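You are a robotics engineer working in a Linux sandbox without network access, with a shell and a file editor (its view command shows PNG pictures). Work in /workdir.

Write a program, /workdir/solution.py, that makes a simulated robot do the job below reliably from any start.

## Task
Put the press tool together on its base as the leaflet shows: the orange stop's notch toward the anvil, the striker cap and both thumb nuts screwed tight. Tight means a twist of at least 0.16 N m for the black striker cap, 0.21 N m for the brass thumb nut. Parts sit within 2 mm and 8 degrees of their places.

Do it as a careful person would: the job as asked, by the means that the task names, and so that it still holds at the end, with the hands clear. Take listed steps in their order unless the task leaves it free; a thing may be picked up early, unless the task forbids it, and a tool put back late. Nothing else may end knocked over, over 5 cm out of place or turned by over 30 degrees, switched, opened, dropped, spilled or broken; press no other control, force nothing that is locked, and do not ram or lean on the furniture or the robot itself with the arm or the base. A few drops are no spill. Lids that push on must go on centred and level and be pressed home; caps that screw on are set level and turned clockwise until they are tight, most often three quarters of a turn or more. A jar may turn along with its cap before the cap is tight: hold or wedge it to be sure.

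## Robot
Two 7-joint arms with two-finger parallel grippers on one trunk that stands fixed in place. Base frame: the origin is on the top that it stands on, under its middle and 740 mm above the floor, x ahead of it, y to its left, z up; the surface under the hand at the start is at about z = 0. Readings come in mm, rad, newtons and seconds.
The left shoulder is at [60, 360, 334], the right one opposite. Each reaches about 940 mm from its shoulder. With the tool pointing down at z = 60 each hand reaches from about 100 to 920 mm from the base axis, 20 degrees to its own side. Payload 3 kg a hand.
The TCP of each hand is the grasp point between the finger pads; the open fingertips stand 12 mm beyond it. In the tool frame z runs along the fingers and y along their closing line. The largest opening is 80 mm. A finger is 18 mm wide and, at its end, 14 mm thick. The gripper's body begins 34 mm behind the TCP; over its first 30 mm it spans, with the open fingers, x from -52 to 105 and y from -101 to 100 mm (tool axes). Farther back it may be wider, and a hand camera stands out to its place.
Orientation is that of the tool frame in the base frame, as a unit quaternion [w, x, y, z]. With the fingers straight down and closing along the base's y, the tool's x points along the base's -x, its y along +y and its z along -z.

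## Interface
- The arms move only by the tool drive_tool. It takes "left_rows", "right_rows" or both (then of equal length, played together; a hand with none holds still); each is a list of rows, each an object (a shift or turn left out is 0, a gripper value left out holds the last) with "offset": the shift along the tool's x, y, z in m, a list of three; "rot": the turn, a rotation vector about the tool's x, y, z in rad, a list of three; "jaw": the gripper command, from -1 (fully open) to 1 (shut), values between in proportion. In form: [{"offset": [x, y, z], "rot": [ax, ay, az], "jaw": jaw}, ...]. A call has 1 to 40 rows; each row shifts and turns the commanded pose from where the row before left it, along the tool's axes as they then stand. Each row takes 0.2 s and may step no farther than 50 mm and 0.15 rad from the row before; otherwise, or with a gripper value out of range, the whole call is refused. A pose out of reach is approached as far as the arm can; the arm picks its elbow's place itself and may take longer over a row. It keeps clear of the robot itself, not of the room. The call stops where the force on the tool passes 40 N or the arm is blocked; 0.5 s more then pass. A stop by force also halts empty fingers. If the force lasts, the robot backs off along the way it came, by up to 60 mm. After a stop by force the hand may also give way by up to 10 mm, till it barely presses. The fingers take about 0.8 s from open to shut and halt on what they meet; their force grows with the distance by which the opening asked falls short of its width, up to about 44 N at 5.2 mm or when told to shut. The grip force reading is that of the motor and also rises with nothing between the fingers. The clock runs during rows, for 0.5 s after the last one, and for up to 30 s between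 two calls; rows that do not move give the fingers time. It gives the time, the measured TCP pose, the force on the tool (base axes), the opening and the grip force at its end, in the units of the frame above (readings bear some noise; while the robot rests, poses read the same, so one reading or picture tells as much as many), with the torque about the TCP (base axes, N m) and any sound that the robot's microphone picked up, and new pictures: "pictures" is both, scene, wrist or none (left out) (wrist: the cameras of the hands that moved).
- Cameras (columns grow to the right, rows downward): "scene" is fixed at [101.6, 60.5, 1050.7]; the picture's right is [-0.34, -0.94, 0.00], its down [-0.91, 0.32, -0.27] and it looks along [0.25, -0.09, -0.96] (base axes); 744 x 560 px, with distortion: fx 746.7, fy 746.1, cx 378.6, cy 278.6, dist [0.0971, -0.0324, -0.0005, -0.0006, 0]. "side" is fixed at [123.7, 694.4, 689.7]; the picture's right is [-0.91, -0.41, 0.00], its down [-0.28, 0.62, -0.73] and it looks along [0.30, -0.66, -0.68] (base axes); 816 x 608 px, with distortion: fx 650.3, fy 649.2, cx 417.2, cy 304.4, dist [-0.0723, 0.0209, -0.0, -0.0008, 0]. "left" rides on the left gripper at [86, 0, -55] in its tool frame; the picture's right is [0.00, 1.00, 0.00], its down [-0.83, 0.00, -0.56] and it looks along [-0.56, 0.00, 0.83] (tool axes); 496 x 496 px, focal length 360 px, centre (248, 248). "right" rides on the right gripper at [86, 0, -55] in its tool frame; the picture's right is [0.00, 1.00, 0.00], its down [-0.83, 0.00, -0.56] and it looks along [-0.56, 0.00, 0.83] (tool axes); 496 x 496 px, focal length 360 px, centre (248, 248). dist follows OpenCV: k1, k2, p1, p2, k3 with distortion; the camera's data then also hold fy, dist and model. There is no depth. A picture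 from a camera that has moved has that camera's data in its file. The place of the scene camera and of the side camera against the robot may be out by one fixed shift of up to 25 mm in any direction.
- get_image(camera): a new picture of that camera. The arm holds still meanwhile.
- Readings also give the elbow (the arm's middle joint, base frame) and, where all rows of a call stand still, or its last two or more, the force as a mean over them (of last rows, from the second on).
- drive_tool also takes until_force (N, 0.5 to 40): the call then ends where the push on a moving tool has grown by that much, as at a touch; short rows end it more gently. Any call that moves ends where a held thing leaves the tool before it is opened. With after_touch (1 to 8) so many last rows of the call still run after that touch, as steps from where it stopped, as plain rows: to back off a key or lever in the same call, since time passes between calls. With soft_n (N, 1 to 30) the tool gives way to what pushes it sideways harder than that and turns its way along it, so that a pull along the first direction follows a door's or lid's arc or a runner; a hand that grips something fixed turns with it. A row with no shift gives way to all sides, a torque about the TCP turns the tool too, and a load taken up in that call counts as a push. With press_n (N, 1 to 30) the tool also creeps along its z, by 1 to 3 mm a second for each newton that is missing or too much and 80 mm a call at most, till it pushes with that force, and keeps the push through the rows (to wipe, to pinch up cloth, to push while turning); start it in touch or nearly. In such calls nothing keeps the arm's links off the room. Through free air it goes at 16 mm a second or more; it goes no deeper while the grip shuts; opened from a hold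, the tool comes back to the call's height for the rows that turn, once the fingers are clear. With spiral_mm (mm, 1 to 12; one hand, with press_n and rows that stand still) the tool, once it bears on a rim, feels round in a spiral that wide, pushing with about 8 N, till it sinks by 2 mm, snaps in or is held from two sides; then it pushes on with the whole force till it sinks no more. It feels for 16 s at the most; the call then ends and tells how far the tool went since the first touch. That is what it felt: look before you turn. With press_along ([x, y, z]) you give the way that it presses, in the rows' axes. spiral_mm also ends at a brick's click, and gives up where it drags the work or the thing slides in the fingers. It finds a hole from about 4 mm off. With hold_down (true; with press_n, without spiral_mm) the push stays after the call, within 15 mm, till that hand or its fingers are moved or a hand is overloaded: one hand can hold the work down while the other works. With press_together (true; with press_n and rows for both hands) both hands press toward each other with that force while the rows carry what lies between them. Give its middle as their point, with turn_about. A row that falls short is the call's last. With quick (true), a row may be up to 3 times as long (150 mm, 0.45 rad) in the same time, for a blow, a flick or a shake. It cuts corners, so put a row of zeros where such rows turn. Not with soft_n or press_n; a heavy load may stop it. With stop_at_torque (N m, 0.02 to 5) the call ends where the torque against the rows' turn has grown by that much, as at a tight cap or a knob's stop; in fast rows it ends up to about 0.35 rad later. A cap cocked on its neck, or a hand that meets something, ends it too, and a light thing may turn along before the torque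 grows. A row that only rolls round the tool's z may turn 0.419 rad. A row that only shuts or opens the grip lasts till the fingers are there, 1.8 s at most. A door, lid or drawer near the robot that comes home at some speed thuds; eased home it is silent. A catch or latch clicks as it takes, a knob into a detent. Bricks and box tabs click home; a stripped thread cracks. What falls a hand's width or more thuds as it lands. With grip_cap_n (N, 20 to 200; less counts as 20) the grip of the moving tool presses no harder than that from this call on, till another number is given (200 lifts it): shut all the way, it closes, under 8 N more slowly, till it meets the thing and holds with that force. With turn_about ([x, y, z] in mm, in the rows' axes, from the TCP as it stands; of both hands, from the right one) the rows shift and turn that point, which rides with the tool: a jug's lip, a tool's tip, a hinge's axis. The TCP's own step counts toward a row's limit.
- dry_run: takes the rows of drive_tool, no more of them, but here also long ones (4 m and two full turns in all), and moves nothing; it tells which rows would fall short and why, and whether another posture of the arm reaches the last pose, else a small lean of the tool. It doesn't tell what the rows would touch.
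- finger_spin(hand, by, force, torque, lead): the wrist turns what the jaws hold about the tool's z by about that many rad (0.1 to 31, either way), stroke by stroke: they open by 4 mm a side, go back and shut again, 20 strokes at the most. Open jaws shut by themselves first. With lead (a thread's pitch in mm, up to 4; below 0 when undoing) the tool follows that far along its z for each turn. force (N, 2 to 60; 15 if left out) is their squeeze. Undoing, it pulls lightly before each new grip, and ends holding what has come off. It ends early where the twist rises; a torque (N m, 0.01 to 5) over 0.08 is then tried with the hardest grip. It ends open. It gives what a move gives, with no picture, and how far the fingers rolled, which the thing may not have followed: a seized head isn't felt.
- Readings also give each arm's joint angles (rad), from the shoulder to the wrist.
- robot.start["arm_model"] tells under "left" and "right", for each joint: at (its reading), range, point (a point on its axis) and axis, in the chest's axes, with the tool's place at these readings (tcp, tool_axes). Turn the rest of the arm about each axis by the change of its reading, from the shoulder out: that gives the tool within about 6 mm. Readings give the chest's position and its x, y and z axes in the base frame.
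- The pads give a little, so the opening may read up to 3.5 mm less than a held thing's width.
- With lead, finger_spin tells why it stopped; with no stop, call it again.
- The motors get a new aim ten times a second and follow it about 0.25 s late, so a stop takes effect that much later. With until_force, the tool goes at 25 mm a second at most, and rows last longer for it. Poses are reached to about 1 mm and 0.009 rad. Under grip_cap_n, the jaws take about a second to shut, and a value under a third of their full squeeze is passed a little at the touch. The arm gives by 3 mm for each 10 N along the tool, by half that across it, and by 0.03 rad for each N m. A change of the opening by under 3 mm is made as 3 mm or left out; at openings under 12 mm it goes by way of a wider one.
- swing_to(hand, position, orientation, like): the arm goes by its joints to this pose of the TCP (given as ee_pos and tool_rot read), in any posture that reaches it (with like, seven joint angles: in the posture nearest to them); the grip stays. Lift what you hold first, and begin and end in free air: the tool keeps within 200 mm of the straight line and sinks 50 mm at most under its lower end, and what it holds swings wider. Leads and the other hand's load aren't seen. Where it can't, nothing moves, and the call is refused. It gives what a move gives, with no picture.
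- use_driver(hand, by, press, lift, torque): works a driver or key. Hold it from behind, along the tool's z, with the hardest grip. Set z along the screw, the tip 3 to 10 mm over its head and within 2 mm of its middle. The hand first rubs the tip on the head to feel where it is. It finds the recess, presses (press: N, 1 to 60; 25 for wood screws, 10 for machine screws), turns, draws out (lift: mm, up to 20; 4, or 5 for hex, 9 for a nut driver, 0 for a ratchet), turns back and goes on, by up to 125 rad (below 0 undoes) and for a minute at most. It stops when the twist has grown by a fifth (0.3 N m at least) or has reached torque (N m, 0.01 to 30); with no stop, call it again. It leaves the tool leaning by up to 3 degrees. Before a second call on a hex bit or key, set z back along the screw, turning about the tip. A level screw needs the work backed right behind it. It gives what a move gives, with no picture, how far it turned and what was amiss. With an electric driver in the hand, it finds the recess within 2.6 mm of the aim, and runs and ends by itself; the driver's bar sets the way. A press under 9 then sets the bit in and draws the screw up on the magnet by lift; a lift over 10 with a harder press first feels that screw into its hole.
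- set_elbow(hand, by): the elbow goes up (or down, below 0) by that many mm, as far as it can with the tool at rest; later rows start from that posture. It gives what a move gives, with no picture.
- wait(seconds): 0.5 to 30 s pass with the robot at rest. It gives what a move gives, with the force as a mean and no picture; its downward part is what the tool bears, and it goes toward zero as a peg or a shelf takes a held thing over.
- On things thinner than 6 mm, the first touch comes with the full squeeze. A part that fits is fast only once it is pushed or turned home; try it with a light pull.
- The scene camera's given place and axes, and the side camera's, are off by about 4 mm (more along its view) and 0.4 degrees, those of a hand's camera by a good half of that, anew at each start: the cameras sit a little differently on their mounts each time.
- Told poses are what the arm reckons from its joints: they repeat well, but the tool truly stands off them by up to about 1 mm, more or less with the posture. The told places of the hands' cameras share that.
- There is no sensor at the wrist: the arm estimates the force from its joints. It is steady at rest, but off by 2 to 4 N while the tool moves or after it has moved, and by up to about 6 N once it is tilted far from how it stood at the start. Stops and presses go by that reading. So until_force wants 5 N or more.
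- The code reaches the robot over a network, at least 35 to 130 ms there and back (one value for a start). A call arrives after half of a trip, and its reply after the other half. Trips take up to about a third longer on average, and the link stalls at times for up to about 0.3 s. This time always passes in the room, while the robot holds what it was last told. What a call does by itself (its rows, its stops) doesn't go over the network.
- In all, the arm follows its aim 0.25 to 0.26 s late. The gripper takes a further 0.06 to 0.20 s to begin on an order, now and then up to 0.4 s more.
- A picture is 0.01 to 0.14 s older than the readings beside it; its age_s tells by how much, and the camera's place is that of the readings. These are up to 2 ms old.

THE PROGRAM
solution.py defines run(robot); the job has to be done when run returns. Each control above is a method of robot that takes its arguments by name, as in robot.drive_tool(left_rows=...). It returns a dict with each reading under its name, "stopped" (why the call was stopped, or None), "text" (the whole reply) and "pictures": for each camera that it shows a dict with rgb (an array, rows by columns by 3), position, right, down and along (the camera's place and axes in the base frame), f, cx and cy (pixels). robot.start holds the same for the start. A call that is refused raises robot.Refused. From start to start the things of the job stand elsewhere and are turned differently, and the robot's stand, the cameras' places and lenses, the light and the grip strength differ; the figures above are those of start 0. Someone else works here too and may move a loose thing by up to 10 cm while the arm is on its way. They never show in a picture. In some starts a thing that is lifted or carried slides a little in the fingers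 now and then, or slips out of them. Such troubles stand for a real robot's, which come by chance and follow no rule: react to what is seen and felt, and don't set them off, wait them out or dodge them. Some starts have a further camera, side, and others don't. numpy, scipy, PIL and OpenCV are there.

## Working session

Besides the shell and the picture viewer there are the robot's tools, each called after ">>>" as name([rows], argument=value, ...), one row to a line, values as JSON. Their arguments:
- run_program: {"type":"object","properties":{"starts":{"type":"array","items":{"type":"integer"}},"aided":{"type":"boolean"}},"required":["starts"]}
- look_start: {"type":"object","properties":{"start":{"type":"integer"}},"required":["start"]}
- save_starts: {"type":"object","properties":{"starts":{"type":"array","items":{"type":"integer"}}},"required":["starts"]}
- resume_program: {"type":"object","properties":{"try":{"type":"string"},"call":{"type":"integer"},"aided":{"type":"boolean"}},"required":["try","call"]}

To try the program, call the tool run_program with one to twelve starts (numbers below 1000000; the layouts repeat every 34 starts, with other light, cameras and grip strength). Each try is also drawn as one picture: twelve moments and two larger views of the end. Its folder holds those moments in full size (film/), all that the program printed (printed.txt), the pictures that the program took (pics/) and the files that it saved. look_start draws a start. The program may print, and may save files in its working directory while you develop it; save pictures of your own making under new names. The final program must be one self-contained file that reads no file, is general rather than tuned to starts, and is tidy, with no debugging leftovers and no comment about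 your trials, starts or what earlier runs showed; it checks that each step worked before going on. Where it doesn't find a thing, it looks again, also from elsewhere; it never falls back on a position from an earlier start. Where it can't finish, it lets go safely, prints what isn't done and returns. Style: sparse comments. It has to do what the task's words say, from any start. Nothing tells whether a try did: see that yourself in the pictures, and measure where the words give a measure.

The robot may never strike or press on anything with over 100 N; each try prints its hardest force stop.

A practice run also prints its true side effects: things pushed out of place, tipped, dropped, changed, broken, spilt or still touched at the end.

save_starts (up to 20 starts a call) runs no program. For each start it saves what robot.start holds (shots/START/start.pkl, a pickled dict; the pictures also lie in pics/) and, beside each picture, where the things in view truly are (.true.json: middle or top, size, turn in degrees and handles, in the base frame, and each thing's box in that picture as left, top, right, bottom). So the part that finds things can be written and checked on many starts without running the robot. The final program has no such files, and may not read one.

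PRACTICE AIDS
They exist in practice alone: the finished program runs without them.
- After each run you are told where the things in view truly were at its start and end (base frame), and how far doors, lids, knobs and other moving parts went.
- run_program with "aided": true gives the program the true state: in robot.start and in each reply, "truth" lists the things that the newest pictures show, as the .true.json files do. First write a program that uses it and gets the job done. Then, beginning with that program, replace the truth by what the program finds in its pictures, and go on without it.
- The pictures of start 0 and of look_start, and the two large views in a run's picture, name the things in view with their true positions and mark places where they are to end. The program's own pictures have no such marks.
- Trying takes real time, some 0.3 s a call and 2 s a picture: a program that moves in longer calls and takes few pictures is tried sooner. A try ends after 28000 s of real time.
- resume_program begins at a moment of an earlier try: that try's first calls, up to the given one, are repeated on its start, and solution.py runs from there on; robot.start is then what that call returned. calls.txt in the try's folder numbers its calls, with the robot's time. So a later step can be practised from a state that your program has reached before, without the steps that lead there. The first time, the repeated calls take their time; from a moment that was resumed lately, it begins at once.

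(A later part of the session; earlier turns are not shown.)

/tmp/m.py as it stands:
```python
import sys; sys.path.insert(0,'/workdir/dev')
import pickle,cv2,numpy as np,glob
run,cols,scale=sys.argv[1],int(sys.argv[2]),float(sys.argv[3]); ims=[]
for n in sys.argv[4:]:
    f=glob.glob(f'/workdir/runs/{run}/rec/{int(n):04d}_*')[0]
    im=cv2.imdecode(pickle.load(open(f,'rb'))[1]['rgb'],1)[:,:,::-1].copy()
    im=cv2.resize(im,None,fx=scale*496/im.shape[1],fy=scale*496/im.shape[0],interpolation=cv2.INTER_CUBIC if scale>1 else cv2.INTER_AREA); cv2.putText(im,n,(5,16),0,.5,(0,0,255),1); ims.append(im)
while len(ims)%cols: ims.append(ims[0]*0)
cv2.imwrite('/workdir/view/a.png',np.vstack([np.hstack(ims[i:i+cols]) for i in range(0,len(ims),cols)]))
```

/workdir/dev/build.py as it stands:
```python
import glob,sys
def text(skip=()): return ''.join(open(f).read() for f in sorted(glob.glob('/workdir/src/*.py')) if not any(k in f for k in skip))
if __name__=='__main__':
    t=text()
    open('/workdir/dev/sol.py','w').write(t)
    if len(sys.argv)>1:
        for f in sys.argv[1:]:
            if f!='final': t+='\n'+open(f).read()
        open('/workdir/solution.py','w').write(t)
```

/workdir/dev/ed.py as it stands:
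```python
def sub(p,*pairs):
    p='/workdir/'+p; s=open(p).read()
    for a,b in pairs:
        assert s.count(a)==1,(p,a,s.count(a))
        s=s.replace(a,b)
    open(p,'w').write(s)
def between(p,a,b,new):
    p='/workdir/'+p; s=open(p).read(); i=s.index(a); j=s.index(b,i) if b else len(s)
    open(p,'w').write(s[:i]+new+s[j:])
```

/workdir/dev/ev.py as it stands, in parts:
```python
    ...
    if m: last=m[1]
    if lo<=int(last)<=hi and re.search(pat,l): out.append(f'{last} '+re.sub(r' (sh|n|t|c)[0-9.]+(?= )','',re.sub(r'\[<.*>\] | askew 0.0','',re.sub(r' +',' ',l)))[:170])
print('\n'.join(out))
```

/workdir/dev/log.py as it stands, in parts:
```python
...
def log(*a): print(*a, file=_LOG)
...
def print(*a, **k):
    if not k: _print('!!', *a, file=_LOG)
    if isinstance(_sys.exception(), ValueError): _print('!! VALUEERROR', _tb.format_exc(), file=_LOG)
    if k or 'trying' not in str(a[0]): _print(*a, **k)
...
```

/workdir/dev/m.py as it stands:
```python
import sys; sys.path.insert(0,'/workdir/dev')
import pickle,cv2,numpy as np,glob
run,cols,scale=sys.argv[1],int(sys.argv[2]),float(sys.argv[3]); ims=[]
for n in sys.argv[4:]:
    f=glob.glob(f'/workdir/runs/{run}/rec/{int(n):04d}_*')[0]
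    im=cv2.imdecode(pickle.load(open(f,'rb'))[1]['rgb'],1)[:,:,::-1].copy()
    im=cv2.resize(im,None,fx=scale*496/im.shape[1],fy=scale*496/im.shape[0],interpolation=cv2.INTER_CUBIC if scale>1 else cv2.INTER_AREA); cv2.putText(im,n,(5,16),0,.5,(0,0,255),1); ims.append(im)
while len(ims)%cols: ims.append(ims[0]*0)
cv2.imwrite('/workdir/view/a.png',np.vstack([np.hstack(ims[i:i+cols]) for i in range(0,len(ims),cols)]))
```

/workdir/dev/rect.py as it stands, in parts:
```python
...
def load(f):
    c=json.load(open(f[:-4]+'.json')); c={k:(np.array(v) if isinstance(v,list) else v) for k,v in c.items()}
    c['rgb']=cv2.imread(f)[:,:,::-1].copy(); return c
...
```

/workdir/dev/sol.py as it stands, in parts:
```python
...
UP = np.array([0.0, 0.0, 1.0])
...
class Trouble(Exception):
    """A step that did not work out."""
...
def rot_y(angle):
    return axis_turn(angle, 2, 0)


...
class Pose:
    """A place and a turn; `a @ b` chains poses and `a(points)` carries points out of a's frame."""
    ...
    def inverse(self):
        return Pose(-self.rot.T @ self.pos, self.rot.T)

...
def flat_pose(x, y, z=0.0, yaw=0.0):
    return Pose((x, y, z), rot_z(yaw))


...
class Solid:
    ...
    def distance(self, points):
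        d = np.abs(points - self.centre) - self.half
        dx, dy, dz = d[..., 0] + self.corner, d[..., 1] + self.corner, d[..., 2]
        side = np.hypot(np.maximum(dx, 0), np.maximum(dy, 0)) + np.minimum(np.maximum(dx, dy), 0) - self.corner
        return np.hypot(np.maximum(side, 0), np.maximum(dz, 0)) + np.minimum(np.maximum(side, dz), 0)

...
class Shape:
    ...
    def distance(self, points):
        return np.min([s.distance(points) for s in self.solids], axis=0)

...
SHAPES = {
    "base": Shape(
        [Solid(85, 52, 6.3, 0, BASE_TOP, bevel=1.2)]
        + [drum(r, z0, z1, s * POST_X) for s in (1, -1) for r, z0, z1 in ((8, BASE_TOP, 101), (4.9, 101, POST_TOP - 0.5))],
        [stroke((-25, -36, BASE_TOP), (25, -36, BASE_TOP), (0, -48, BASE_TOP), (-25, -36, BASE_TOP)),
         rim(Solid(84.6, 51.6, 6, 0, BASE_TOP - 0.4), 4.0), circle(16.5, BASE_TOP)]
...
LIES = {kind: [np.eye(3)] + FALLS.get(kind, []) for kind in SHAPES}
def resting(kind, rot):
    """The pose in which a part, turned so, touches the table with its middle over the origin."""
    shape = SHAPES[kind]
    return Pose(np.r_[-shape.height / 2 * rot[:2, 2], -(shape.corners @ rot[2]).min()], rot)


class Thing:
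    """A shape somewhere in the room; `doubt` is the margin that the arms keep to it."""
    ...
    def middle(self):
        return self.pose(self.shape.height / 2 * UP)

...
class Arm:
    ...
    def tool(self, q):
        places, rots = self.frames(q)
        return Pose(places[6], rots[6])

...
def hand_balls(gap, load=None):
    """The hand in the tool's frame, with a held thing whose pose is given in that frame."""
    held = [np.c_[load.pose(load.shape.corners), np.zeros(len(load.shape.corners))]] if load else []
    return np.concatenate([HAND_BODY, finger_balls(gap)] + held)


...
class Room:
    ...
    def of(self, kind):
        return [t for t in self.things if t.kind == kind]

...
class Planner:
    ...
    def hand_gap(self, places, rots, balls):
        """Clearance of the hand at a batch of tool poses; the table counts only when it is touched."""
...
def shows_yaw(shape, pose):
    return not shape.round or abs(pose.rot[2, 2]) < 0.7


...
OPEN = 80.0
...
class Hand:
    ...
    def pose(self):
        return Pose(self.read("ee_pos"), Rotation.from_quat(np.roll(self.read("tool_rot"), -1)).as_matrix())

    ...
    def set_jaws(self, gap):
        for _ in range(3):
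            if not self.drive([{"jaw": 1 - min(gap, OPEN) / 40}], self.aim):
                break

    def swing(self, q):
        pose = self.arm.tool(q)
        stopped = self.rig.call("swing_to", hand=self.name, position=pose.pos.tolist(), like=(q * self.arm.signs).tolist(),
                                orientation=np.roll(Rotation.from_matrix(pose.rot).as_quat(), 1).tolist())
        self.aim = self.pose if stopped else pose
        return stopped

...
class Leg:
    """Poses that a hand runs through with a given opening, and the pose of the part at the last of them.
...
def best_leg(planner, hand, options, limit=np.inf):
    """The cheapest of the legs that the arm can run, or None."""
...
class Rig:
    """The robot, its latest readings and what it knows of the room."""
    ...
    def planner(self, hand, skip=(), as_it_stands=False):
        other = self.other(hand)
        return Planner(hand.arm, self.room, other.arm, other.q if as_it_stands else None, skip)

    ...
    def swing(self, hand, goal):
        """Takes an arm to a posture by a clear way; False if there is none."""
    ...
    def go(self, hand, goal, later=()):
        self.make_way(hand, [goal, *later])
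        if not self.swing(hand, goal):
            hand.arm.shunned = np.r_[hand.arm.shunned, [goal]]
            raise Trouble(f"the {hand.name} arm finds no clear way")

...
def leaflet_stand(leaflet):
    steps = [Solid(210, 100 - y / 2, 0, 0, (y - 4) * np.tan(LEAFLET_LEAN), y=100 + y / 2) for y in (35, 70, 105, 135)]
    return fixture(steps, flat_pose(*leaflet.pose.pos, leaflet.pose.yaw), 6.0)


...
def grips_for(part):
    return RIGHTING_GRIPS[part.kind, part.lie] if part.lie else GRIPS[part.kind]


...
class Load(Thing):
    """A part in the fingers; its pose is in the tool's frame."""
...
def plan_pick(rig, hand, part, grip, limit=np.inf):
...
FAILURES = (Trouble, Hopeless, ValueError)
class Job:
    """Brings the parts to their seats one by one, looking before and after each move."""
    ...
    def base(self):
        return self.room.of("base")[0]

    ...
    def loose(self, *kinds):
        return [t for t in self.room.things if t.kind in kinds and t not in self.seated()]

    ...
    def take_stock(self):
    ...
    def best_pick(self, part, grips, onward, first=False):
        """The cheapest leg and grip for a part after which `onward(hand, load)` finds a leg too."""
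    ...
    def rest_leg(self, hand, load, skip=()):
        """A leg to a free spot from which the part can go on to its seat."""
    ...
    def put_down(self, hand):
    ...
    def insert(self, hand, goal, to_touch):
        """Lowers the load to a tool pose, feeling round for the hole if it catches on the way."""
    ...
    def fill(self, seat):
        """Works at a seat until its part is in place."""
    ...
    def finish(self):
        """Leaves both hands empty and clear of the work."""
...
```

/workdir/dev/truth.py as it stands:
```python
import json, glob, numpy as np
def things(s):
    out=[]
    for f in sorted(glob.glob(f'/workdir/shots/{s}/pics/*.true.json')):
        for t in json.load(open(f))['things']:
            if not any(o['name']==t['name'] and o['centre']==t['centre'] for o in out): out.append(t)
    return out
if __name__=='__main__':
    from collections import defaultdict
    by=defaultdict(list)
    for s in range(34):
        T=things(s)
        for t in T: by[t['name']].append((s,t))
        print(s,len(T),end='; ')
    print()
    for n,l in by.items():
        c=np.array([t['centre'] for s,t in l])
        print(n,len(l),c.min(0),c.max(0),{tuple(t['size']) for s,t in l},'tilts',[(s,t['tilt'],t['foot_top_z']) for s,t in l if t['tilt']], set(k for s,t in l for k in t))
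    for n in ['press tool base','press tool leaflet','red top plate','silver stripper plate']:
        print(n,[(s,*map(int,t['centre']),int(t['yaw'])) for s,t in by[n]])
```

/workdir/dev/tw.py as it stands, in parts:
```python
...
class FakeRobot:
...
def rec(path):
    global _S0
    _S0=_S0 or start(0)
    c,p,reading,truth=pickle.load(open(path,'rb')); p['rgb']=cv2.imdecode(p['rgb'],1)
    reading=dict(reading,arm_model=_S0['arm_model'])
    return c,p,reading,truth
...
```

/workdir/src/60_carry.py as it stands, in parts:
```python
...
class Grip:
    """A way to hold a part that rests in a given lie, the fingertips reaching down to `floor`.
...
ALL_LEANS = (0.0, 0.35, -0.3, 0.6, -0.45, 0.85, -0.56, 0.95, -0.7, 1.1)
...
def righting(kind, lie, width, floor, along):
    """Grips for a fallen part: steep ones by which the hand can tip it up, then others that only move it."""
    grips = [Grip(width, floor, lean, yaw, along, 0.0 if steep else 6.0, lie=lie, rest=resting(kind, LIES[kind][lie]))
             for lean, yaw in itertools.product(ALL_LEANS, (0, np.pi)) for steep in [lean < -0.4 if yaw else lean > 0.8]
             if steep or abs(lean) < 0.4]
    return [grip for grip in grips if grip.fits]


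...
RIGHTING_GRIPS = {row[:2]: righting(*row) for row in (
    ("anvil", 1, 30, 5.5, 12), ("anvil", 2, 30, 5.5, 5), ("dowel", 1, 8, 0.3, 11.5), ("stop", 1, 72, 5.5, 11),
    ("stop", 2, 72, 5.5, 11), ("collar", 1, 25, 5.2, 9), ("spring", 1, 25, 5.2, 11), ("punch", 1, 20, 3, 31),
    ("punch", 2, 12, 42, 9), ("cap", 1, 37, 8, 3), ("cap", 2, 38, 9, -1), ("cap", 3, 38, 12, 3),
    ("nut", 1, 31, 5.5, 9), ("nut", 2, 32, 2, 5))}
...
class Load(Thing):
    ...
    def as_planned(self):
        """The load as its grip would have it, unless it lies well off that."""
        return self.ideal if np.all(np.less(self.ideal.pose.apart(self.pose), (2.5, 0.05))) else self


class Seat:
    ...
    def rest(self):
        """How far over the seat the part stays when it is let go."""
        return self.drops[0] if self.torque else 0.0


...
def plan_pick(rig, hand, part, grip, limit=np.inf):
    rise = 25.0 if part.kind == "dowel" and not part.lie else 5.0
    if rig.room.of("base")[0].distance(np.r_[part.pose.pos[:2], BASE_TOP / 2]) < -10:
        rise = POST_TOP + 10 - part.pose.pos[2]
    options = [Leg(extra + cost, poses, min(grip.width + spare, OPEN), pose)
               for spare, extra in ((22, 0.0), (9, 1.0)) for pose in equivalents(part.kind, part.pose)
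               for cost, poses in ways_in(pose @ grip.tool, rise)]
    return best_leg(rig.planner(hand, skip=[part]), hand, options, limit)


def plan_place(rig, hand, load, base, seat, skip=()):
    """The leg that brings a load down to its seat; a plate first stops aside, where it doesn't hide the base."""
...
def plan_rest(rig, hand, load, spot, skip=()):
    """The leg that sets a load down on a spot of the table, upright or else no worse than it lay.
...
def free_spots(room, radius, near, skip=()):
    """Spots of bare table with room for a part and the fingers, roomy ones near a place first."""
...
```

```bash
cd /workdir; cat > dev/tplan.py <<'E'
import sys,time; sys.path.insert(0,'/workdir/dev')
from tw import *
def job_at(run,n,walls):
    f=glob.glob(f'/workdir/runs/{run}/rec/{n:04d}_*')[0]
    c,p,reading,truth=rec(f); rig=Rig(FakeRobot(reading)); room=rig.room; room.right_wall,room.back_wall=walls
    for k,p,R in reading['state']['things']:
        if k in SHAPES: room.things.append(Thing(k,Pose(p,R),12 if k=='leaflet' else 1.5))
    room.things+=[leaflet_stand(l) for l in room.of('leaflet')]
    job=Job(rig)
    for seat in job.seats:
        for t in room.of(seat.kind):
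            if np.linalg.norm(t.pose.pos-job.base.pose(seat.pose.pos))<5: seat.part=t; seat.tight=True
    return job
if __name__=='__main__':
  for run,n,walls,kind in (('028_start63',720,(-738,745),'cap'),('028_start64',603,(-838,745),'cap')):
    job=job_at(run,n-3 if run.endswith('63') else 600,walls); part=job.loose(kind)[0]
    part.pose=flat_pose(*part.middle[:2],0,np.arctan2(*part.pose.rot[1::-1,2]))@resting('cap',LIES['cap'][2])
    print(part.lie,part.middle,[(g.cost,g.lie) for g in grips_for(part)])
    for g in grips_for(part):
        for h in job.rig.hands:
            leg=plan_pick(job.rig,h,part,g)
            r=job.rest_leg(h,Load(kind,g.tool.inverse(),g),[part]) if leg else None
            print(g.cost,h.name,leg and round(leg.cost,1),r and (round(r.cost,1),Thing(kind,r.part).lie))
E
python3 dev/tplan.py
```

```text
2 [246.04  75.69  17.12] [(6.0, 2), (6.0, 2), (7.525, 2), (7.525, 2), (7.45, 2), (7.45, 2), (1.675, 2), (2.275, 2), (1.84, 2), (2.425, 2)]
6.0 left None None
6.0 right None None
6.0 left None None
6.0 right None None
7.525 left None None
7.525 right None None
7.525 left None None
7.525 right None None
7.45 left None None
7.45 right None None
7.45 left None None
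7.45 right None None
1.675 left None None
1.675 right None None
2.275 left None None
2.275 right None None
1.84 left None None
1.84 right None None
2.425 left None None
2.425 right None None
2 [350.47   0.55  17.12] [(6.0, 2), (6.0, 2), (7.525, 2), (7.525, 2), (7.45, 2), (7.45, 2), (1.675, 2), (2.275, 2), (1.84, 2), (2.425, 2)]
6.0 left None None
6.0 right None None
6.0 left None None
6.0 right None None
7.525 left None None
7.525 right None None
7.525 left None None
7.525 right None None
7.45 left None None
7.45 right None None
7.45 left None None
7.45 right None None
1.675 left None None
1.675 right None None
2.275 left None None
2.275 right None None
1.84 left None None
1.84 right None None
2.425 left None None
2.425 right None None
```

```bash
cd /workdir; python3 dev/m.py 028_start63 3 0.8 705 707 709; cp view/a.png /tmp/a1.png; python3 dev/m.py 028_start64 3 0.8 585 588 590; cp view/a.png /tmp/a2.png; python3 dev/m.py 028_start62 3 0.8 230 232 234; python3 -c "
import cv2,numpy as np
cv2.imwrite('view/a.png',np.vstack([cv2.imread(f) for f in ('/tmp/a1.png','/tmp/a2.png','view/a.png')]))"
```

```text
(no output)
```

View /workdir/view/a.png

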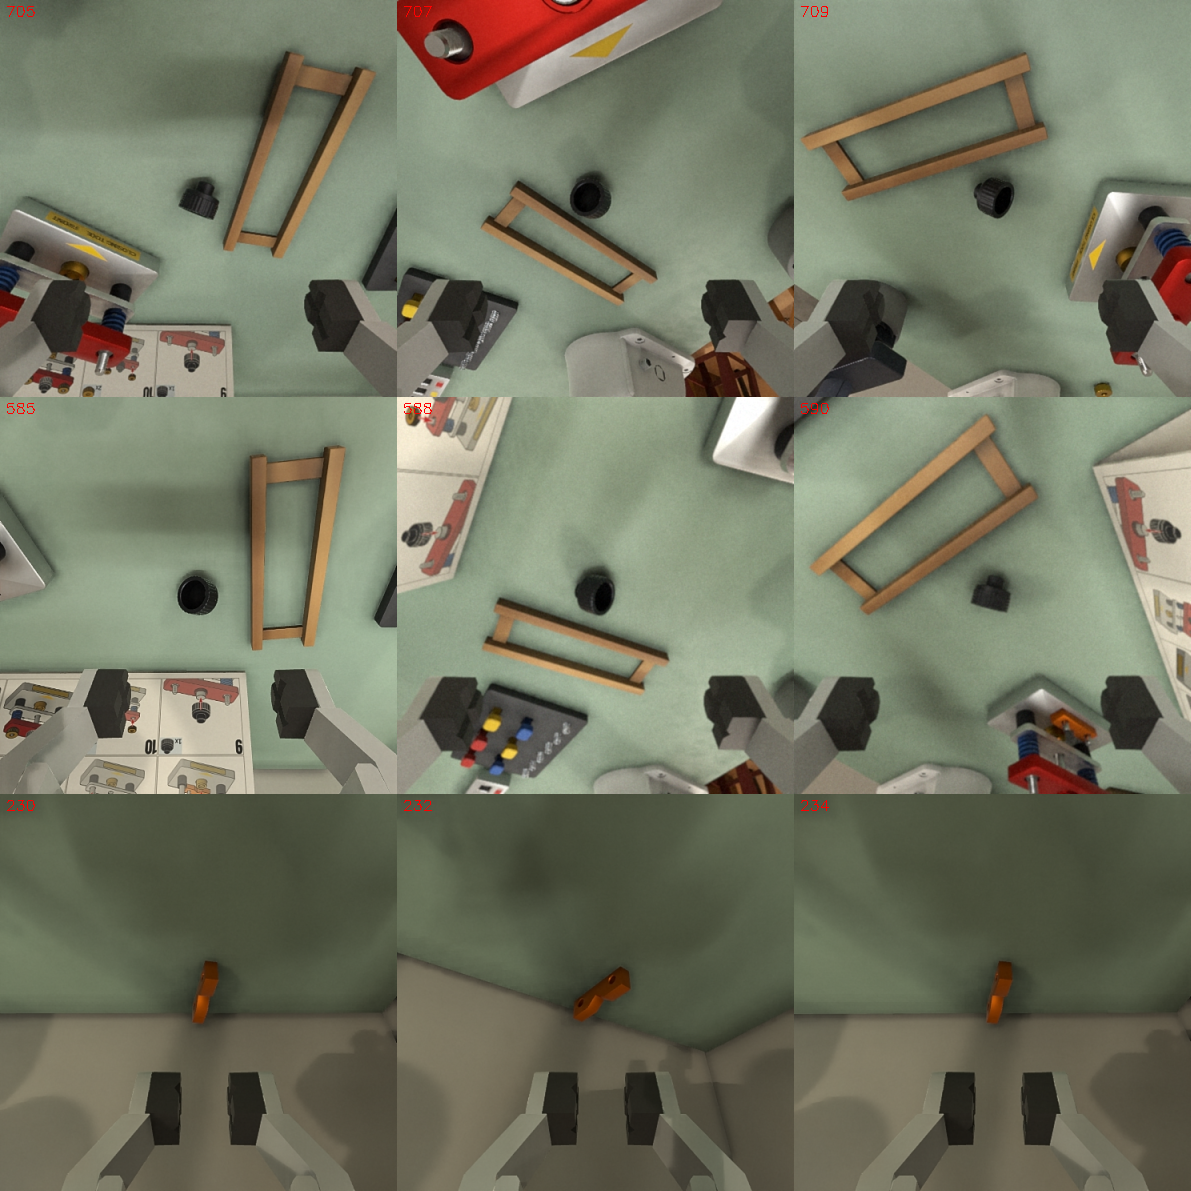

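```bash
cd /workdir; cat > /tmp/t.py <<'E'
import sys; sys.path.insert(0,'/workdir/dev')
from tplan import *
job=job_at('028_start64',600,(-838,745)); part=job.loose('cap')[0]
print(part.pose.rot,part.middle)
part.pose=flat_pose(*part.middle[:2],0,np.arctan2(*part.pose.rot[1::-1,2]))@resting('cap',LIES['cap'][2])
h=job.rig.hands[0]; pl=job.rig.planner(h,[part])
for g in grips_for(part):
    t=part.pose@g.tool
    print(g.cost,t.pos,t.rot[:,2],[pl.hand_gap(t.pos[None],t.rot[None],hand_balls(gap)) for gap in (60,47)],[(x.kind,round(float((x.distance(t(hand_balls(47)[:,:3]))-hand_balls(47)[:,3]).min()))) for x in job.room.things if x.distance(part.middle)<100])
E
python3 /tmp/t.py
```

```text
[[-0.46 -0.67  0.58]
 [-0.42  0.74  0.53]
 [-0.78  0.   -0.62]] [350.47   0.55  17.12]
6.0 [349.73  -0.12  21.  ] [-0. -0. -1.] [array([-6.5]), array([-3.07])] [('rack', -3), ('cap', 3)]
6.0 [349.73  -0.12  21.  ] [-0. -0. -1.] [array([-6.5]), array([-3.07])] [('rack', -3), ('cap', 3)]
7.525 [349.73  -0.12  23.36] [-0.25 -0.23 -0.94] [array([-5.94]), array([-1.05])] [('rack', -1), ('cap', 3)]
7.525 [349.73  -0.12  23.36] [ 0.25  0.23 -0.94] [array([-4.34]), array([-2.04])] [('rack', -2), ('cap', 3)]
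7.45 [349.73  -0.12  23.12] [ 0.22  0.2  -0.96] [array([-4.6]), array([-1.97])] [('rack', -2), ('cap', 3)]
7.45 [349.73  -0.12  23.12] [-0.22 -0.2  -0.96] [array([-6.]), array([-1.2])] [('rack', -1), ('cap', 3)]
1.675 [349.73  -0.12  23.72] [-0.32 -0.29 -0.9 ] [array([-5.33]), array([-0.71])] [('rack', -1), ('cap', 3)]
2.275 [349.73  -0.12  23.68] [-0.56 -0.51 -0.66] [array([-2.82]), array([-1.02])] [('rack', -1), ('cap', 3)]
1.84 [349.73  -0.12  23.95] [-0.39 -0.36 -0.85] [array([-4.54]), array([-0.32])] [('rack', 0), ('cap', 3)]
2.425 [349.73  -0.12  23.3 ] [-0.6  -0.55 -0.58] [array([-8.11]), array([-8.11])] [('rack', -8), ('cap', 3)]
```

```bash
cd /workdir; for s in 62 63 64; do echo == $s; grep -E "^DROP|^!!|^> pick|^< inspect|^< insert|^> put_down" runs/028_start$s/log.txt | sed -E 's/s0\.[0-9]+ sh.*true tilt/tt/; s/leg\([^)]*\)//g; s/askew 0.0 //; s/ +/ /g' | grep -v "on purpose" | cut -c1-110 | tr '\n' '|' | sed 's/DROP /\nDROP /g' | cut -c1-520; echo; done
```

```text
== 62
< inspect <plate [433.5 330.1 20.5] tilt 8 tt 8>] kept 2.5s|< inspect <stripper [249.4 366.8 18. ] tilt 0 tt 0>] kept 2.3s|> pick <anvil [200. 56.1 11. ] tilt 0 tt 0> grip(30 0.0 lie 0) |
DROP anvil [ 475.2 -410.1 103.9]|< inspect <anvil [ 424.4 -381.3 11. ] tilt 0 tt 0>] kept 4.6s|> pick <anvil [ 424.4 -381.3 11. ] tilt 0 tt 0> grip(30 0.0 lie 0) |< insert -> True 0.0s|> pick <dowel [ 345.9 -194.3 23. ] tilt 0 tt 0> grip(8 0.0 lie 0) |
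DROP dowel [225. 15.4 75. ]|< inspect <dowel [207.8 7.5 3.9] tilt 90 tt 90>] kept 11.1s|> pick <dowel [207.8 7.5 3.9] tilt 90 tt 90> grip(8 1.7 lie 1) |< insert -> True 0.0s|> pick <dowel [ 343.8 -233.8 23. ] tilt 0 tt 0> grip(8 0.0 lie 0) |
DROP dowel [225.4 15.8 75.6]|< inspect <dowel [225.2 1.1 3.9] tilt 90 tt 90>] kept 10.1s|> pick <dowel [225.2 1.1 3.9] tilt 90 tt 90> grip(8 1.7 lie 1) |< insert -> True 0.0s|> pick <stop [145. 217. 6.] tilt 0 tt 0> grip(22 2.7 lie 0) |
DROP stop [ 475. -434.5 97.1]|< inspect <stop [ 486.5 -493.7 10.8] tilt 90 tt 90>] kept 5.4s|< inspect <stop [ 486.6 -493.3 10.8] tilt 90 tt 90>] kept 5.0s|!! no hand can take the stop; trying again|!! no hand can take the stop; trying again|!! Giving up: the stop was not found|!! Not done: stop, collar, collar, stripper, spring, spring, plate, punch, cap, nut, nut|

== 63
< inspect <plate [291.7 213.5 18.5] tilt 6 tt 6>] kept 2.7s|< inspect <stripper [167.3 164.8 18. ] tilt 0 tt 0>] kept 0.9s|> pick <anvil [ 321. -199.4 11. ] tilt 0 tt 0> grip(30 0.0 lie 0) |
DROP anvil [474.7 241.7 104.5]|< inspect <anvil [451. 297.2 14.7] tilt 90 tt 90>] kept 3.8s|> pick <anvil [451. 297.2 14.7] tilt 90 tt 90> grip(30 1.7 lie 1) |< insert -> True 0.0s|> pick <dowel [ 351.5 -380.8 23. ] tilt 0 tt 0> grip(8 0.0 lie 0) |
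DROP dowel [474.8 241.7 74.9]|< inspect <dowel [479.4 223.8 3.9] tilt 90 tt 90>] kept 10.3s|> pick <dowel [479.4 223.8 3.9] tilt 90 tt 90> grip(8 2.3 lie 1) |< insert -> True 0.0s|> pick <dowel [ 361.2 -419.3 23. ] tilt 0 tt 0> grip(8 1.5 lie 0) |
DROP dowel [475.3 241.5 77.6]|< inspect <dowel [475.1 241.4 3.9] tilt 90 tt 90>] kept 8.5s|> pick <dowel [475.1 241.4 3.9] tilt 90 tt 90> grip(8 2.3 lie 1) |< insert -> True 0.0s|> pick <stop [201.4 -17.5 6. ] tilt 0 tt 0> grip(72 0.0 lie 0) |
DROP stop [200.5 -8.5 73.5]|< inspect <stop [201.4 -8.5 6. ] tilt 0 tt 0>] kept 8.6s|> pick <stop [201.4 -8.5 6. ] tilt 0 tt 0> grip(72 0.0 lie 0) |< insert -> True 0.0s|> pick <collar [ 142. -253.7 13. ] tilt 0 tt 0> grip(26 1.7 lie 0) |
DROP collar [200.2 -9. 73. ]|< inspect <collar [160.5 25.2 12.7] tilt 90 tt 90>] kept 5.3s|> pick <collar [160.5 25.2 12.7] tilt 90 tt 90> grip(25 1.7 lie 1) |< insert -> True 0.0s|> pick <collar [ 264.3 -342.9 13. ] tilt 0 tt 0> grip(26 1.4 lie 0) |
DROP collar [200.4 -8.8 87.8]|< inspect <collar [166. 40.7 13. ] tilt 0 tt 180>] kept 5.9s|> pick <collar [166. 40.7 13. ] tilt 0 tt 180> grip(26 0.0 lie 0) |< inspect <collar [122.7 65.6 13. ] tilt 0 tt 180>] kept 9.3s|> pick <collar [122.7 65.6 13. ] tilt 0 tt 180> grip(26 1.4 lie 0) |< insert -> True 0.0s|> pick <stripper [167.3 164.8 18. ] tilt 0 tt 0> grip(36 0.1 lie 0) |< insert -> True 0.0s|> pick <spring [ 125.4 -199.2 16. ] tilt 0 s0.88 sh0.88 n178 t0.97 c0.00 > grip(26 1.4 lie 0) |
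DROP spring [200.1 -8.9 93.4]|< inspect <spring [147.5 101.8 12.6] tilt 90 s0.49 sh0.49 n90 t0.67 c0.16 > [<spring [147.5 101.8 12.6] tilt 9|> pick <spring [147.5 101.8 12.6] tilt 90 s0.49 sh0.49 n90 t0.67 c0.16 > grip(25 6.0 lie 1) |< insert -> True 0.0s|> pick <spring [ 502.7 -482.4 16. ] tilt 0 tt 0> grip(26 0.0 lie 0) |
DROP spring [199.6 -8.8 91.7]|< inspect <spring [159.1 77.5 15.4] tilt 0 tt 180>] kept 6.1s|> pick <spring [159.1 77.5 15.4] tilt 0 tt 180> grip(26 0.0 lie 0) |< insert -> True 0.0s|> pick <plate [291.7 213.5 18.5] tilt 6 tt 6> grip(46 0.0 lie 0) |< insert -> True 0.0s|> pick <punch [ 399.8 -570.6 33.5] tilt 0 s0.79 sh0.79 n342 t0.96 c0.00 > grip(20 0.0 lie 0) |
DROP punch [200.2 -8.2 114.1]|< inspect <punch [219.9 26.1 8.4] tilt 86 s0.35 sh0.35 n155 t0.57 c0.03 > [<punch [219.9 26.1 8.4] tilt 86 s0.|> pick <punch [219.9 26.1 8.4] tilt 86 s0.35 sh0.35 n155 t0.57 c0.03 > grip(20 1.7 lie 1) |< insert -> True 0.0s|> pick <cap [ 416.4 -224.7 16. ] tilt 0 tt 0> grip(38 0.0 lie 0) |
DROP cap [199.7 -8.7 61.9]|< inspect <cap [244.5 82. 17.1] tilt 128 tt 128>] kept 10.1s|< inspect <cap [244.8 82.3 17.1] tilt 128 tt 128>] kept 10.4s|!! no hand can take the cap; trying again|< inspect <cap [253.8 301.2 18.7] tilt 90 tt 128> [] DROPPED 3.6s|< inspect <cap [305.2 299.1 18.7] tilt 90 tt 128> [] DROPPED 5.2s|!! no hand can take the cap; trying again|< inspect <cap [261.3 302.2 16. ] tilt 0 tt 128> [] DROPPED 6.8s|< inspect <cap [371.9 310.2 18.7] tilt 90 tt 128> [] DROPPED 7.3s|< inspect <cap [332.4 3

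== 64
< inspect <plate [362.9 -6.1 19. ] tilt 6 tt 7>] kept 2.8s|< inspect <stripper [270.3 60.7 18. ] tilt 0 tt 0>] kept 2.2s|> pick <anvil [ 360.3 -440. 11. ] tilt 0 tt 0> grip(30 2.3 lie 0) |
DROP anvil [ 303.9 -433. 71.8]|< inspect <anvil [ 266.2 -433.1 11. ] tilt 0 tt 0>] kept 7.1s|> pick <anvil [ 266.2 -433.1 11. ] tilt 0 tt 0> grip(30 2.3 lie 0) |< insert -> True 0.0s|> pick <dowel [ 312.7 -551.1 23. ] tilt 0 tt 0> grip(8 1.4 lie 0) |
DROP dowel [ 300.1 -432.9 77.1]|< inspect <dowel [ 312.5 -438.6 3.9] tilt 90 tt 90>] kept 10.7s|> pick <dowel [ 312.5 -438.6 3.9] tilt 90 tt 90> grip(8 1.7 lie 1) |< insert -> True 0.0s|> pick <dowel [ 338.1 -582. 23. ] tilt 0 tt 0> grip(8 1.4 lie 0) |
DROP dowel [ 299.9 -432.5 77.4]|< inspect <dowel [ 299.9 -429.1 3.9] tilt 90 tt 90>] kept 11.0s|> pick <dowel [ 299.9 -429.1 3.9] tilt 90 tt 90> grip(8 1.7 lie 1) |< insert -> True 0.0s|> pick <stop [197.9 -65.1 6. ] tilt 0 tt 0> grip(72 0.0 lie 0) |
DROP stop [199.6 -82.9 73.7]|< inspect <stop [199.3 -83.7 6. ] tilt 0 tt 0>] kept 8.7s|> pick <stop [199.3 -83.7 6. ] tilt 0 tt 0> grip(72 0.0 lie 0) |< insert -> True 0.0s|> pick <collar [ 203.6 -303.5 13. ] tilt 0 tt 0> grip(26 1.4 lie 0) |
DROP collar [199.6 -82.4 88. ]|< inspect <collar [ 250.2 -145.4 12.7] tilt 90 tt 90>] kept 4.1s|> pick <collar [ 250.2 -145.4 12.7] tilt 90 tt 90> grip(25 1.7 lie 1) |< insert -> True 0.0s|> pick <collar [ 397. -388. 13.] tilt 0 tt 0> grip(26 1.4 lie 0) |
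DROP collar [200.4 -83.4 73.3]|< inspect <collar [103.6 -65.4 12.7] tilt 90 tt 90>] kept 5.4s|> pick <collar [103.6 -65.4 12.7] tilt 90 tt 90> grip(25 2.3 lie 1) |< insert -> True 0.0s|> pick <stripper [270.3 60.7 18. ] tilt 0 s0.51 sh0.51 n503 t0.88 c0.16 > grip(36 0.1 lie 0) |< insert -> True 0.0s|> pick <spring [ 202.2 -426.3 16. ] tilt 0 tt 0> grip(26 2.3 lie 0) |
DROP spring [203. -78.9 78.3]|< inspect <spring [ 214.2 -155. 12.6] tilt 90 tt 90>] kept 4.0s|> pick <spring [ 214.2 -155. 12.6] tilt 90 tt 90> grip(25 1.7 lie 1) |< insert -> True 0.0s|> pick <spring [ 210. -627.2 16. ] tilt 0 tt 0> grip(26 1.5 lie 0) |
DROP spring [199.6 -82.7 78.9]|< inspect <spring [ 166.4 -123.8 12.6] tilt 90 tt 90>] kept 6.9s|> pick <spring [ 166.4 -123.8 12.6] tilt 90 tt 90> grip(25 1.7 lie 1) |< insert -> True 0.0s|> pick <plate [362.9 -6.1 19. ] tilt 6 s0.44 sh0.49 n735 t0.94 c0.14 > grip(46 0.0 lie 0) |< insert -> True 0.0s|> pick <punch [ 432.8 -643. 33.5] tilt 0 tt 0> grip(20 1.5 lie 0) |
DROP punch [374.6 -57.6 116.7]|< inspect <punch [365.1 -62.9 8.4] tilt 86 tt 86>] kept 17.5s|> pick <punch [365.1 -62.9 8.4] tilt 86 tt 86> grip(20 7.5 lie 1) |< insert -> True 0.0s|> pick <cap [ 445.6 -509. 16. ] tilt 0 tt 0> grip(38 1.4 lie 0) |
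DROP cap [374.6 -57.7 99.4]|< inspect <cap [351.1 -0.3 17.1] tilt 128 tt 128>] kept 9.9s|< inspect <cap [351.5 -0.5 17.1] tilt 128 tt 128>] kept 7.4s|!! no hand can take the cap; trying again|< inspect <cap [341.1 -23.7 17.1] tilt 128 tt 128> [] DROPPED 4.0s|!! no hand can take the cap; trying again|< inspect <cap [372.7 206.3 18.7] tilt 90 tt 128> [] DROPPED 1.2s|< inspect <cap [ 307.2 -185.6 42.7] tilt 90 tt 128> [] DROPPED 1.3s|< inspect <cap [363.9 -15.3 16. ] tilt 180 tt 128> [] DROPPED 1.4s|< inspect <cap [24
```

```bash
cd /workdir; cat > /tmp/e5.py <<'E'
import sys; sys.path.insert(0,'/workdir/dev')
from ed import *
sub('src/60_carry.py',
('''    grips = [Grip(width, floor, lean, yaw, along, 0.0 if steep else 6.0, lie=lie, rest=resting(kind, LIES[kind][lie]))
             for lean, yaw in itertools.product(ALL_LEANS, (0, np.pi)) for steep in [lean < -0.4 if yaw else lean > 0.8]
             if steep or abs(lean) < 0.4]
''','''    rest = resting(kind, LIES[kind][lie])
    grips = [Grip(width, floor, lean, yaw, along, 0.0 if steep else 6.0, lie=lie, rest=rest)
             for lean, yaw in itertools.product(ALL_LEANS, (0, np.pi)) for steep in [lean < -0.4 if yaw else lean > 0.8]
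             if steep or abs(lean) < 0.4]
    if shows_yaw(SHAPES[kind], rest):
        ends = np.percentile(rest(SHAPES[kind].corners)[:, 0], (0, 100))
        grips += [Grip(np.ptp(ends), min(floor, 5), lean, yaw, ends.mean(), 12.0, lie=lie, rest=rest)
                  for lean in ALL_LEANS[:5] for yaw in (np.pi / 2, -np.pi / 2)]
'''),
('''for spare, extra in ((22, 0.0), (9, 1.0)) for''','''for spare, extra in ((22, 0.0), (9, 1.0), (4, 4.0)) for'''))
E
python3 /tmp/e5.py; python3 dev/build.py; cat > /tmp/t.py <<'E'
import sys; sys.path.insert(0,'/workdir/dev')
from tplan import *
for k,g in RIGHTING_GRIPS.items(): print(k,len(g),sorted({round(float(x.width),1) for x in g}))
for run,n,walls,kind in (('028_start63',720,(-738,745),'cap'),('028_start64',603,(-838,745),'cap'),('028_start62',245,(-540,695),'stop')):
    job=job_at(run,{720:717,603:600,245:242}[n],walls); part=job.loose(kind)[0]
    if kind=='cap': part.pose=flat_pose(*part.middle[:2],0,np.arctan2(*part.pose.rot[1::-1,2]))@resting('cap',LIES['cap'][2])
    t=time.time(); print(part.lie,part.middle)
    for first in (True,False):
        r=job.best_pick(part,grips_for(part),lambda hand, load: job.rest_leg(hand, load, [part]), first=first)
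        print(r and (r[0].hand.name,r[0].cost,r[0].gap,r[1].cost,r[1].width,r[2].cost,Thing(kind,r[2].part).lie),time.time()-t)
E
python3 /tmp/t.py
```

```text
('anvil', 1) 20 [22.0, 30.0]
('anvil', 2) 10 [30.0]
('dowel', 1) 18 [8.0, 34.0]
('stop', 1) 20 [12.0, 72.0]
('stop', 2) 20 [12.0, 72.0]
('collar', 1) 20 [25.0, 26.0]
('spring', 1) 20 [25.0, 31.4]
('punch', 1) 18 [20.0, 68.0]
('punch', 2) 12 [12.0]
('cap', 1) 20 [32.0, 37.0]
('cap', 2) 20 [38.0, 42.2]
('cap', 3) 10 [38.0]
('nut', 1) 20 [16.0, 31.0]
('nut', 2) 8 [32.0]
2 [246.04  75.69  17.12]
('left', np.float64(2.759413784138391), np.float64(64.19310728144406), 12.0, np.float64(42.19310728144406), np.float64(0.6188321999304676), 2) 1.1710481643676758
('right', np.float64(1.1726124797239024), np.float64(64.19310728144406), 12.0, np.float64(42.19310728144406), np.float64(0.445154776397506), 2) 3.5046310424804688
2 [350.47   0.55  17.12]
('right', np.float64(5.6248111910393295), 42, 1.675, 38, np.float64(0.713720039425863), 1) 0.5104572772979736
('right', np.float64(5.6248111910393295), 42, 1.675, 38, np.float64(0.713720039425863), 1) 1.3211166858673096
1 [ 487.1 -492.9   10.8]
('right', np.float64(1.5934702485490952), np.float64(34.0), 13.45, np.float64(12.0), np.float64(0.990174176432024), 1) 0.8253076076507568
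('right', np.float64(1.5934702485490952), np.float64(34.0), 13.45, np.float64(12.0), np.float64(0.990174176432024), 1) 1.7176556587219238
```

```bash
cd /workdir; cat > /tmp/e6.py <<'E'
import sys; sys.path.insert(0,'/workdir/dev')
from ed import *
sub('src/60_carry.py',
('''    options = [Leg(extra + cost, poses, min(grip.width + spare, OPEN), pose)
               for spare, extra in ((22, 0.0), (9, 1.0), (4, 4.0)) for''','''    spares = [(22, 0.0), (9, 1.0)] + [(4, 4.0)] * bool(part.lie)
    options = [Leg(extra + cost, poses, min(grip.width + spare, OPEN), pose)
               for spare, extra in spares for'''))
E
python3 /tmp/e6.py; cat > dev/drop2.py <<'E'
class _Next(Exception): pass
_deliver = Job.deliver
_MODE = {}
def _deliver2(job, hand, seat):
    rig = job.rig; load = hand.load
    if not (job.setbacks[load] < 2 and load.kind == seat.kind and plan_place(rig, hand, load.as_planned(), job.base, seat)):
        return _deliver(job, hand, seat)
    log('READY', load.kind, 'lie', load.grip.lie)
    if not _MODE['left']:
        job.put_down(hand); raise _Next
    _MODE['left'] -= 1
    rng = np.random.default_rng(int(abs(hand.pose.pos[0]) * 10))
    near = job.base.pose.pos + np.r_[rng.uniform(-150, 50), rng.uniform(-250, 250), 0]
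    leg = next(filter(None, (plan_rest(rig, hand, load.ideal, s) for s in itertools.islice(free_spots(job.room, 0, near), 6))), None)
    rig.go(hand, leg.q)
    low = leg.poses[-1]; tilt = rng.uniform(0.7, 1.3)
    for sign, dz in itertools.product((1, -1), (45, 60, 80)):
        goal = Pose(low.pos + dz * UP, low.rot @ rot_y(sign * tilt - np.arcsin(low.rot[2, 0])))
        ok = best_leg(rig.planner(hand), hand, [Leg(0, [goal], OPEN)])
        if ok and rig.swing(hand, ok.q): break
    hand.set_jaws(OPEN); hand.set_jaws(0); log('DROP', load.kind, hand.pose.pos)
    raise Trouble('dropped on purpose')
Job.deliver = _deliver2
def _run(robot):
    job = Job(Rig(robot)); job.take_stock()
    for kind, n in (('cap', 4), ('nut', 2), ('stop', 2), ('anvil', 2)):
        _MODE['left'] = n
        seat = next(s for s in job.seats if s.kind == kind)
        if kind == 'nut':
            other = job.loose('nut')[1]; other.kind = 'fixture'
            job.unaccounted = lambda f=job.unaccounted: +(f() - collections.Counter(nut=1))
        try: job.fill(seat)
        except _Next: print('ok', kind)
        except FAILURES as e: print('FAILED', kind, e)
    job.finish()
E
python3 dev/build.py dev/log.py dev/drop2.py
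```

```text
(no output)
```

>>> run_program(starts=[61,63,66,67], aided=true)

```text
start 61: the program ran to its end; ended at 1365 s after 623 calls; force stops 0; side effects: none; picture: runs/029_start61/film.png
truly, at the start (base frame, mm): press tool base middle [366.0, 98.0, 61.0], turned 97.0 degrees; brass anvil middle [188.0, -161.0, 11.0], turned -36.0 degrees; steel dowel middle [335.0, -260.0, 23.0], turned -88.0 degrees; steel dowel middle [336.0, -300.0, 23.0], turned -88.0 degrees; orange back stop middle [196.0, 114.0, 6.0], turned -42.0 degrees; black stop collar middle [131.0, -162.0, 13.0], turned 175.0 degrees; blue die spring middle [491.0, -318.0, 16.0], turned -38.0 degrees; black stop collar middle [172.0, -31.0, 13.0], turned -154.0 degrees; blue die spring middle [270.0, 67.0, 16.0], turned 127.0 degrees; silver stripper plate middle [230.0, 257.0, 18.0], turned -76.0 degrees; red top plate middle [100.0, 160.0, 10.0], turned 74.0 degrees; steel punch middle [139.0, -259.0, 34.0], turned -129.0 degrees; black striker cap middle [7.0, -177.0, 16.0], turned -47.0 degrees; brass thumb nut middle [204.0, -315.0, 8.0], turned -163.0 degrees; brass thumb nut middle [298.0, -168.0, 8.0], turned -161.0 degrees; press tool leaflet middle [556.0, -61.0, 133.0], turned -87.0 degrees
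truly, at the end (base frame, mm): press tool base middle [366.0, 98.0, 61.0], turned 97.0 degrees; brass anvil middle [375.0, -61.0, 11.0], turned -25.0 degrees; steel dowel middle [335.0, -260.0, 23.0], turned -88.0 degrees; steel dowel middle [336.0, -300.0, 23.0], turned -88.0 degrees; orange back stop middle [476.0, 241.0, 6.0], turned -150.0 degrees; black stop collar middle [131.0, -162.0, 13.0], turned 175.0 degrees; blue die spring middle [491.0, -318.0, 16.0], turned -38.0 degrees; black stop collar middle [167.0, -37.0, 13.0], turned -141.0 degrees; blue die spring middle [270.0, 67.0, 16.0], turned 127.0 degrees; silver stripper plate middle [226.0, 257.0, 18.0], turned -78.0 degrees; red top plate middle [99.0, 160.0, 10.0], turned 74.0 degrees; steel punch middle [139.0, -259.0, 34.0], turned -129.0 degrees; black striker cap middle [463.0, 390.0, 16.0], turned 73.0 degrees; brass thumb nut middle [275.0, -62.0, 8.0], turned -36.0 degrees; brass thumb nut middle [298.0, -168.0, 8.0], turned -161.0 degrees
ok cap
ok nut
ok stop
ok anvil

start 63: the program ran to its end; ended at 2498 s after 954 calls; force stops 0; side effects: none; picture: runs/029_start63/film.png
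truly, at the start (base frame, mm): press tool base middle [341.0, -65.0, 61.0], turned -125.0 degrees; brass anvil middle [320.0, -199.0, 11.0], turned -178.0 degrees; steel dowel middle [352.0, -381.0, 23.0], turned -76.0 degrees; steel dowel middle [361.0, -420.0, 23.0], turned -76.0 degrees; orange back stop middle [201.0, -17.0, 6.0], turned 65.0 degrees; black stop collar middle [141.0, -253.0, 13.0], turned -87.0 degrees; blue die spring middle [124.0, -198.0, 16.0], turned 146.0 degrees; black stop collar middle [264.0, -343.0, 13.0], turned 119.0 degrees; blue die spring middle [502.0, -484.0, 16.0], turned -107.0 degrees; silver stripper plate middle [167.0, 165.0, 18.0], turned -104.0 degrees; red top plate middle [292.0, 213.0, 19.0], turned -125.0 degrees; steel punch middle [400.0, -571.0, 34.0], turned 180.0 degrees; black striker cap middle [416.0, -225.0, 16.0], turned 4.0 degrees; brass thumb nut middle [517.0, -428.0, 8.0], turned -103.0 degrees; brass thumb nut middle [200.0, -417.0, 8.0], turned 74.0 degrees; press tool leaflet middle [577.0, -84.0, 133.0], turned -91.0 degrees
truly, at the end (base frame, mm): press tool base middle [341.0, -65.0, 61.0], turned -125.0 degrees; brass anvil middle [350.0, -259.0, 11.0], turned 62.0 degrees; steel dowel middle [352.0, -381.0, 23.0], turned -76.0 degrees; steel dowel middle [361.0, -420.0, 23.0], turned -76.0 degrees; orange back stop middle [271.0, -48.0, 6.0], turned 60.0 degrees; black stop collar middle [139.0, -256.0, 13.0], turned -90.0 degrees; blue die spring middle [124.0, -198.0, 16.0], turned 146.0 degrees; black stop collar middle [264.0, -343.0, 13.0], turned 119.0 degrees; blue die spring middle [502.0, -484.0, 16.0], turned -107.0 degrees; silver stripper plate middle [167.0, 165.0, 18.0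], turned -104.0 degrees; red top plate middle [292.0, 213.0, 19.0], turned -125.0 degrees; steel punch middle [400.0, -571.0, 34.0], turned 180.0 degrees; black striker cap middle [459.0, 98.0, 16.0], turned -175.0 degrees; brass thumb nut middle [226.0, -184.0, 8.0], turned -82.0 degrees; brass thumb nut middle [200.0, -417.0, 8.0], turned 74.0 degrees
FAILED cap the cap was not found
ok nut
FAILED stop the stop could not be put in its place
ok anvil

start 66: the program ran to its end; ended at 939 s after 496 calls; force stops 0; side effects: none; picture: runs/029_start66/film.png
truly, at the start (base frame, mm): press tool base middle [340.0, -19.0, 61.0], turned 8.0 degrees; brass anvil middle [297.0, -248.0, 11.0], turned 58.0 degrees; steel dowel middle [387.0, -303.0, 23.0], turned -91.0 degrees; steel dowel middle [386.0, -343.0, 23.0], turned -91.0 degrees; orange back stop middle [251.0, 330.0, 6.0], turned -152.0 degrees; black stop collar middle [127.0, -6.0, 13.0], turned -63.0 degrees; blue die spring middle [159.0, 83.0, 16.0], turned -5.0 degrees; black stop collar middle [207.0, -331.0, 13.0], turned -143.0 degrees; blue die spring middle [193.0, -260.0, 16.0], turned 41.0 degrees; silver stripper plate middle [237.0, 208.0, 18.0], turned -86.0 degrees; red top plate middle [371.0, 178.0, 24.0], turned 136.0 degrees; steel punch middle [565.0, -399.0, 34.0], turned 94.0 degrees; black striker cap middle [481.0, -340.0, 16.0], turned -59.0 degrees; brass thumb nut middle [369.0, -143.0, 8.0], turned -166.0 degrees; brass thumb nut middle [443.0, -133.0, 8.0], turned 161.0 degrees; press tool leaflet middle [594.0, 46.0, 133.0], turned -89.0 degrees
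truly, at the end (base frame, mm): press tool base middle [340.0, -19.0, 61.0], turned 8.0 degrees; brass anvil middle [297.0, -235.0, 11.0], turned 98.0 degrees; steel dowel middle [387.0, -303.0, 23.0], turned -91.0 degrees; steel dowel middle [386.0, -343.0, 23.0], turned -91.0 degrees; orange back stop middle [425.0, -210.0, 6.0], turned -30.0 degrees; black stop collar middle [127.0, -6.0, 13.0], turned -63.0 degrees; blue die spring middle [159.0, 83.0, 16.0], turned -5.0 degrees; black stop collar middle [207.0, -331.0, 13.0], turned -143.0 degrees; blue die spring middle [193.0, -260.0, 16.0], turned 41.0 degrees; silver stripper plate middle [237.0, 208.0, 18.0], turned -86.0 degrees; red top plate middle [371.0, 178.0, 24.0], turned 136.0 degrees; steel punch middle [565.0, -399.0, 34.0], turned 94.0 degrees; black striker cap middle [225.0, -161.0, 16.0], turned -32.0 degrees; brass thumb nut middle [369.0, -143.0, 8.0], turned -166.0 degrees; brass thumb nut middle [300.0, 90.0, 8.0], turned -144.0 degrees
ok cap
ok nut
ok stop
ok anvil

start 67: the program ran to its end; ended at 1719 s after 766 calls; force stops 0; side effects: none; picture: runs/029_start67/film.png
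truly, at the start (base frame, mm): press tool base middle [371.0, -122.0, 61.0], turned 178.0 degrees; brass anvil middle [283.0, 107.0, 11.0], turned 80.0 degrees; steel dowel middle [368.0, -289.0, 23.0], turned -82.0 degrees; steel dowel middle [373.0, -328.0, 23.0], turned -82.0 degrees; orange back stop middle [347.0, -8.0, 6.0], turned -22.0 degrees; black stop collar middle [478.0, 152.0, 13.0], turned 44.0 degrees; blue die spring middle [256.0, -408.0, 16.0], turned 120.0 degrees; black stop collar middle [267.0, -241.0, 13.0], turned 4.0 degrees; blue die spring middle [166.0, -115.0, 16.0], turned -53.0 degrees; silver stripper plate middle [351.0, 258.0, 18.0], turned -75.0 degrees; red top plate middle [158.0, 96.0, 10.0], turned 102.0 degrees; steel punch middle [216.0, -471.0, 34.0], turned 110.0 degrees; black striker cap middle [199.0, -271.0, 16.0], turned 74.0 degrees; brass thumb nut middle [242.0, -56.0, 8.0], turned 84.0 degrees; brass thumb nut middle [517.0, -423.0, 8.0], turned -136.0 degrees; press tool leaflet middle [623.0, -26.0, 133.0], turned -88.0 degrees
truly, at the end (base frame, mm): press tool base middle [371.0, -122.0, 61.0], turned 178.0 degrees; brass anvil middle [300.0, 63.0, 11.0], turned -131.0 degrees; steel dowel middle [368.0, -289.0, 23.0], turned -82.0 degrees; steel dowel middle [374.0, -328.0, 23.0], turned -82.0 degrees; orange back stop middle [299.0, -512.0, 6.0], turned -90.0 degrees; black stop collar middle [478.0, 152.0, 13.0], turned 44.0 degrees; blue die spring middle [475.0, -486.0, 16.0], turned -15.0 degrees; black stop collar middle [267.0, -241.0, 13.0], turned 4.0 degrees; blue die spring middle [166.0, -115.0, 16.0], turned -53.0 degrees; silver stripper plate middle [351.0, 258.0, 18.0], turned -75.0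 degrees; red top plate middle [158.0, 96.0, 10.0], turned 102.0 degrees; steel punch middle [476.0, -312.0, 34.0], turned 94.0 degrees; black striker cap middle [431.0, 73.0, 16.0], turned 133.0 degrees; brass thumb nut middle [242.0, -56.0, 8.0], turned 84.0 degrees; brass thumb nut middle [164.0, -382.0, 8.0], turned 118.0 degrees
ok cap
FAILED nut the nut could not be put in its place
ok stop
ok anvil
```

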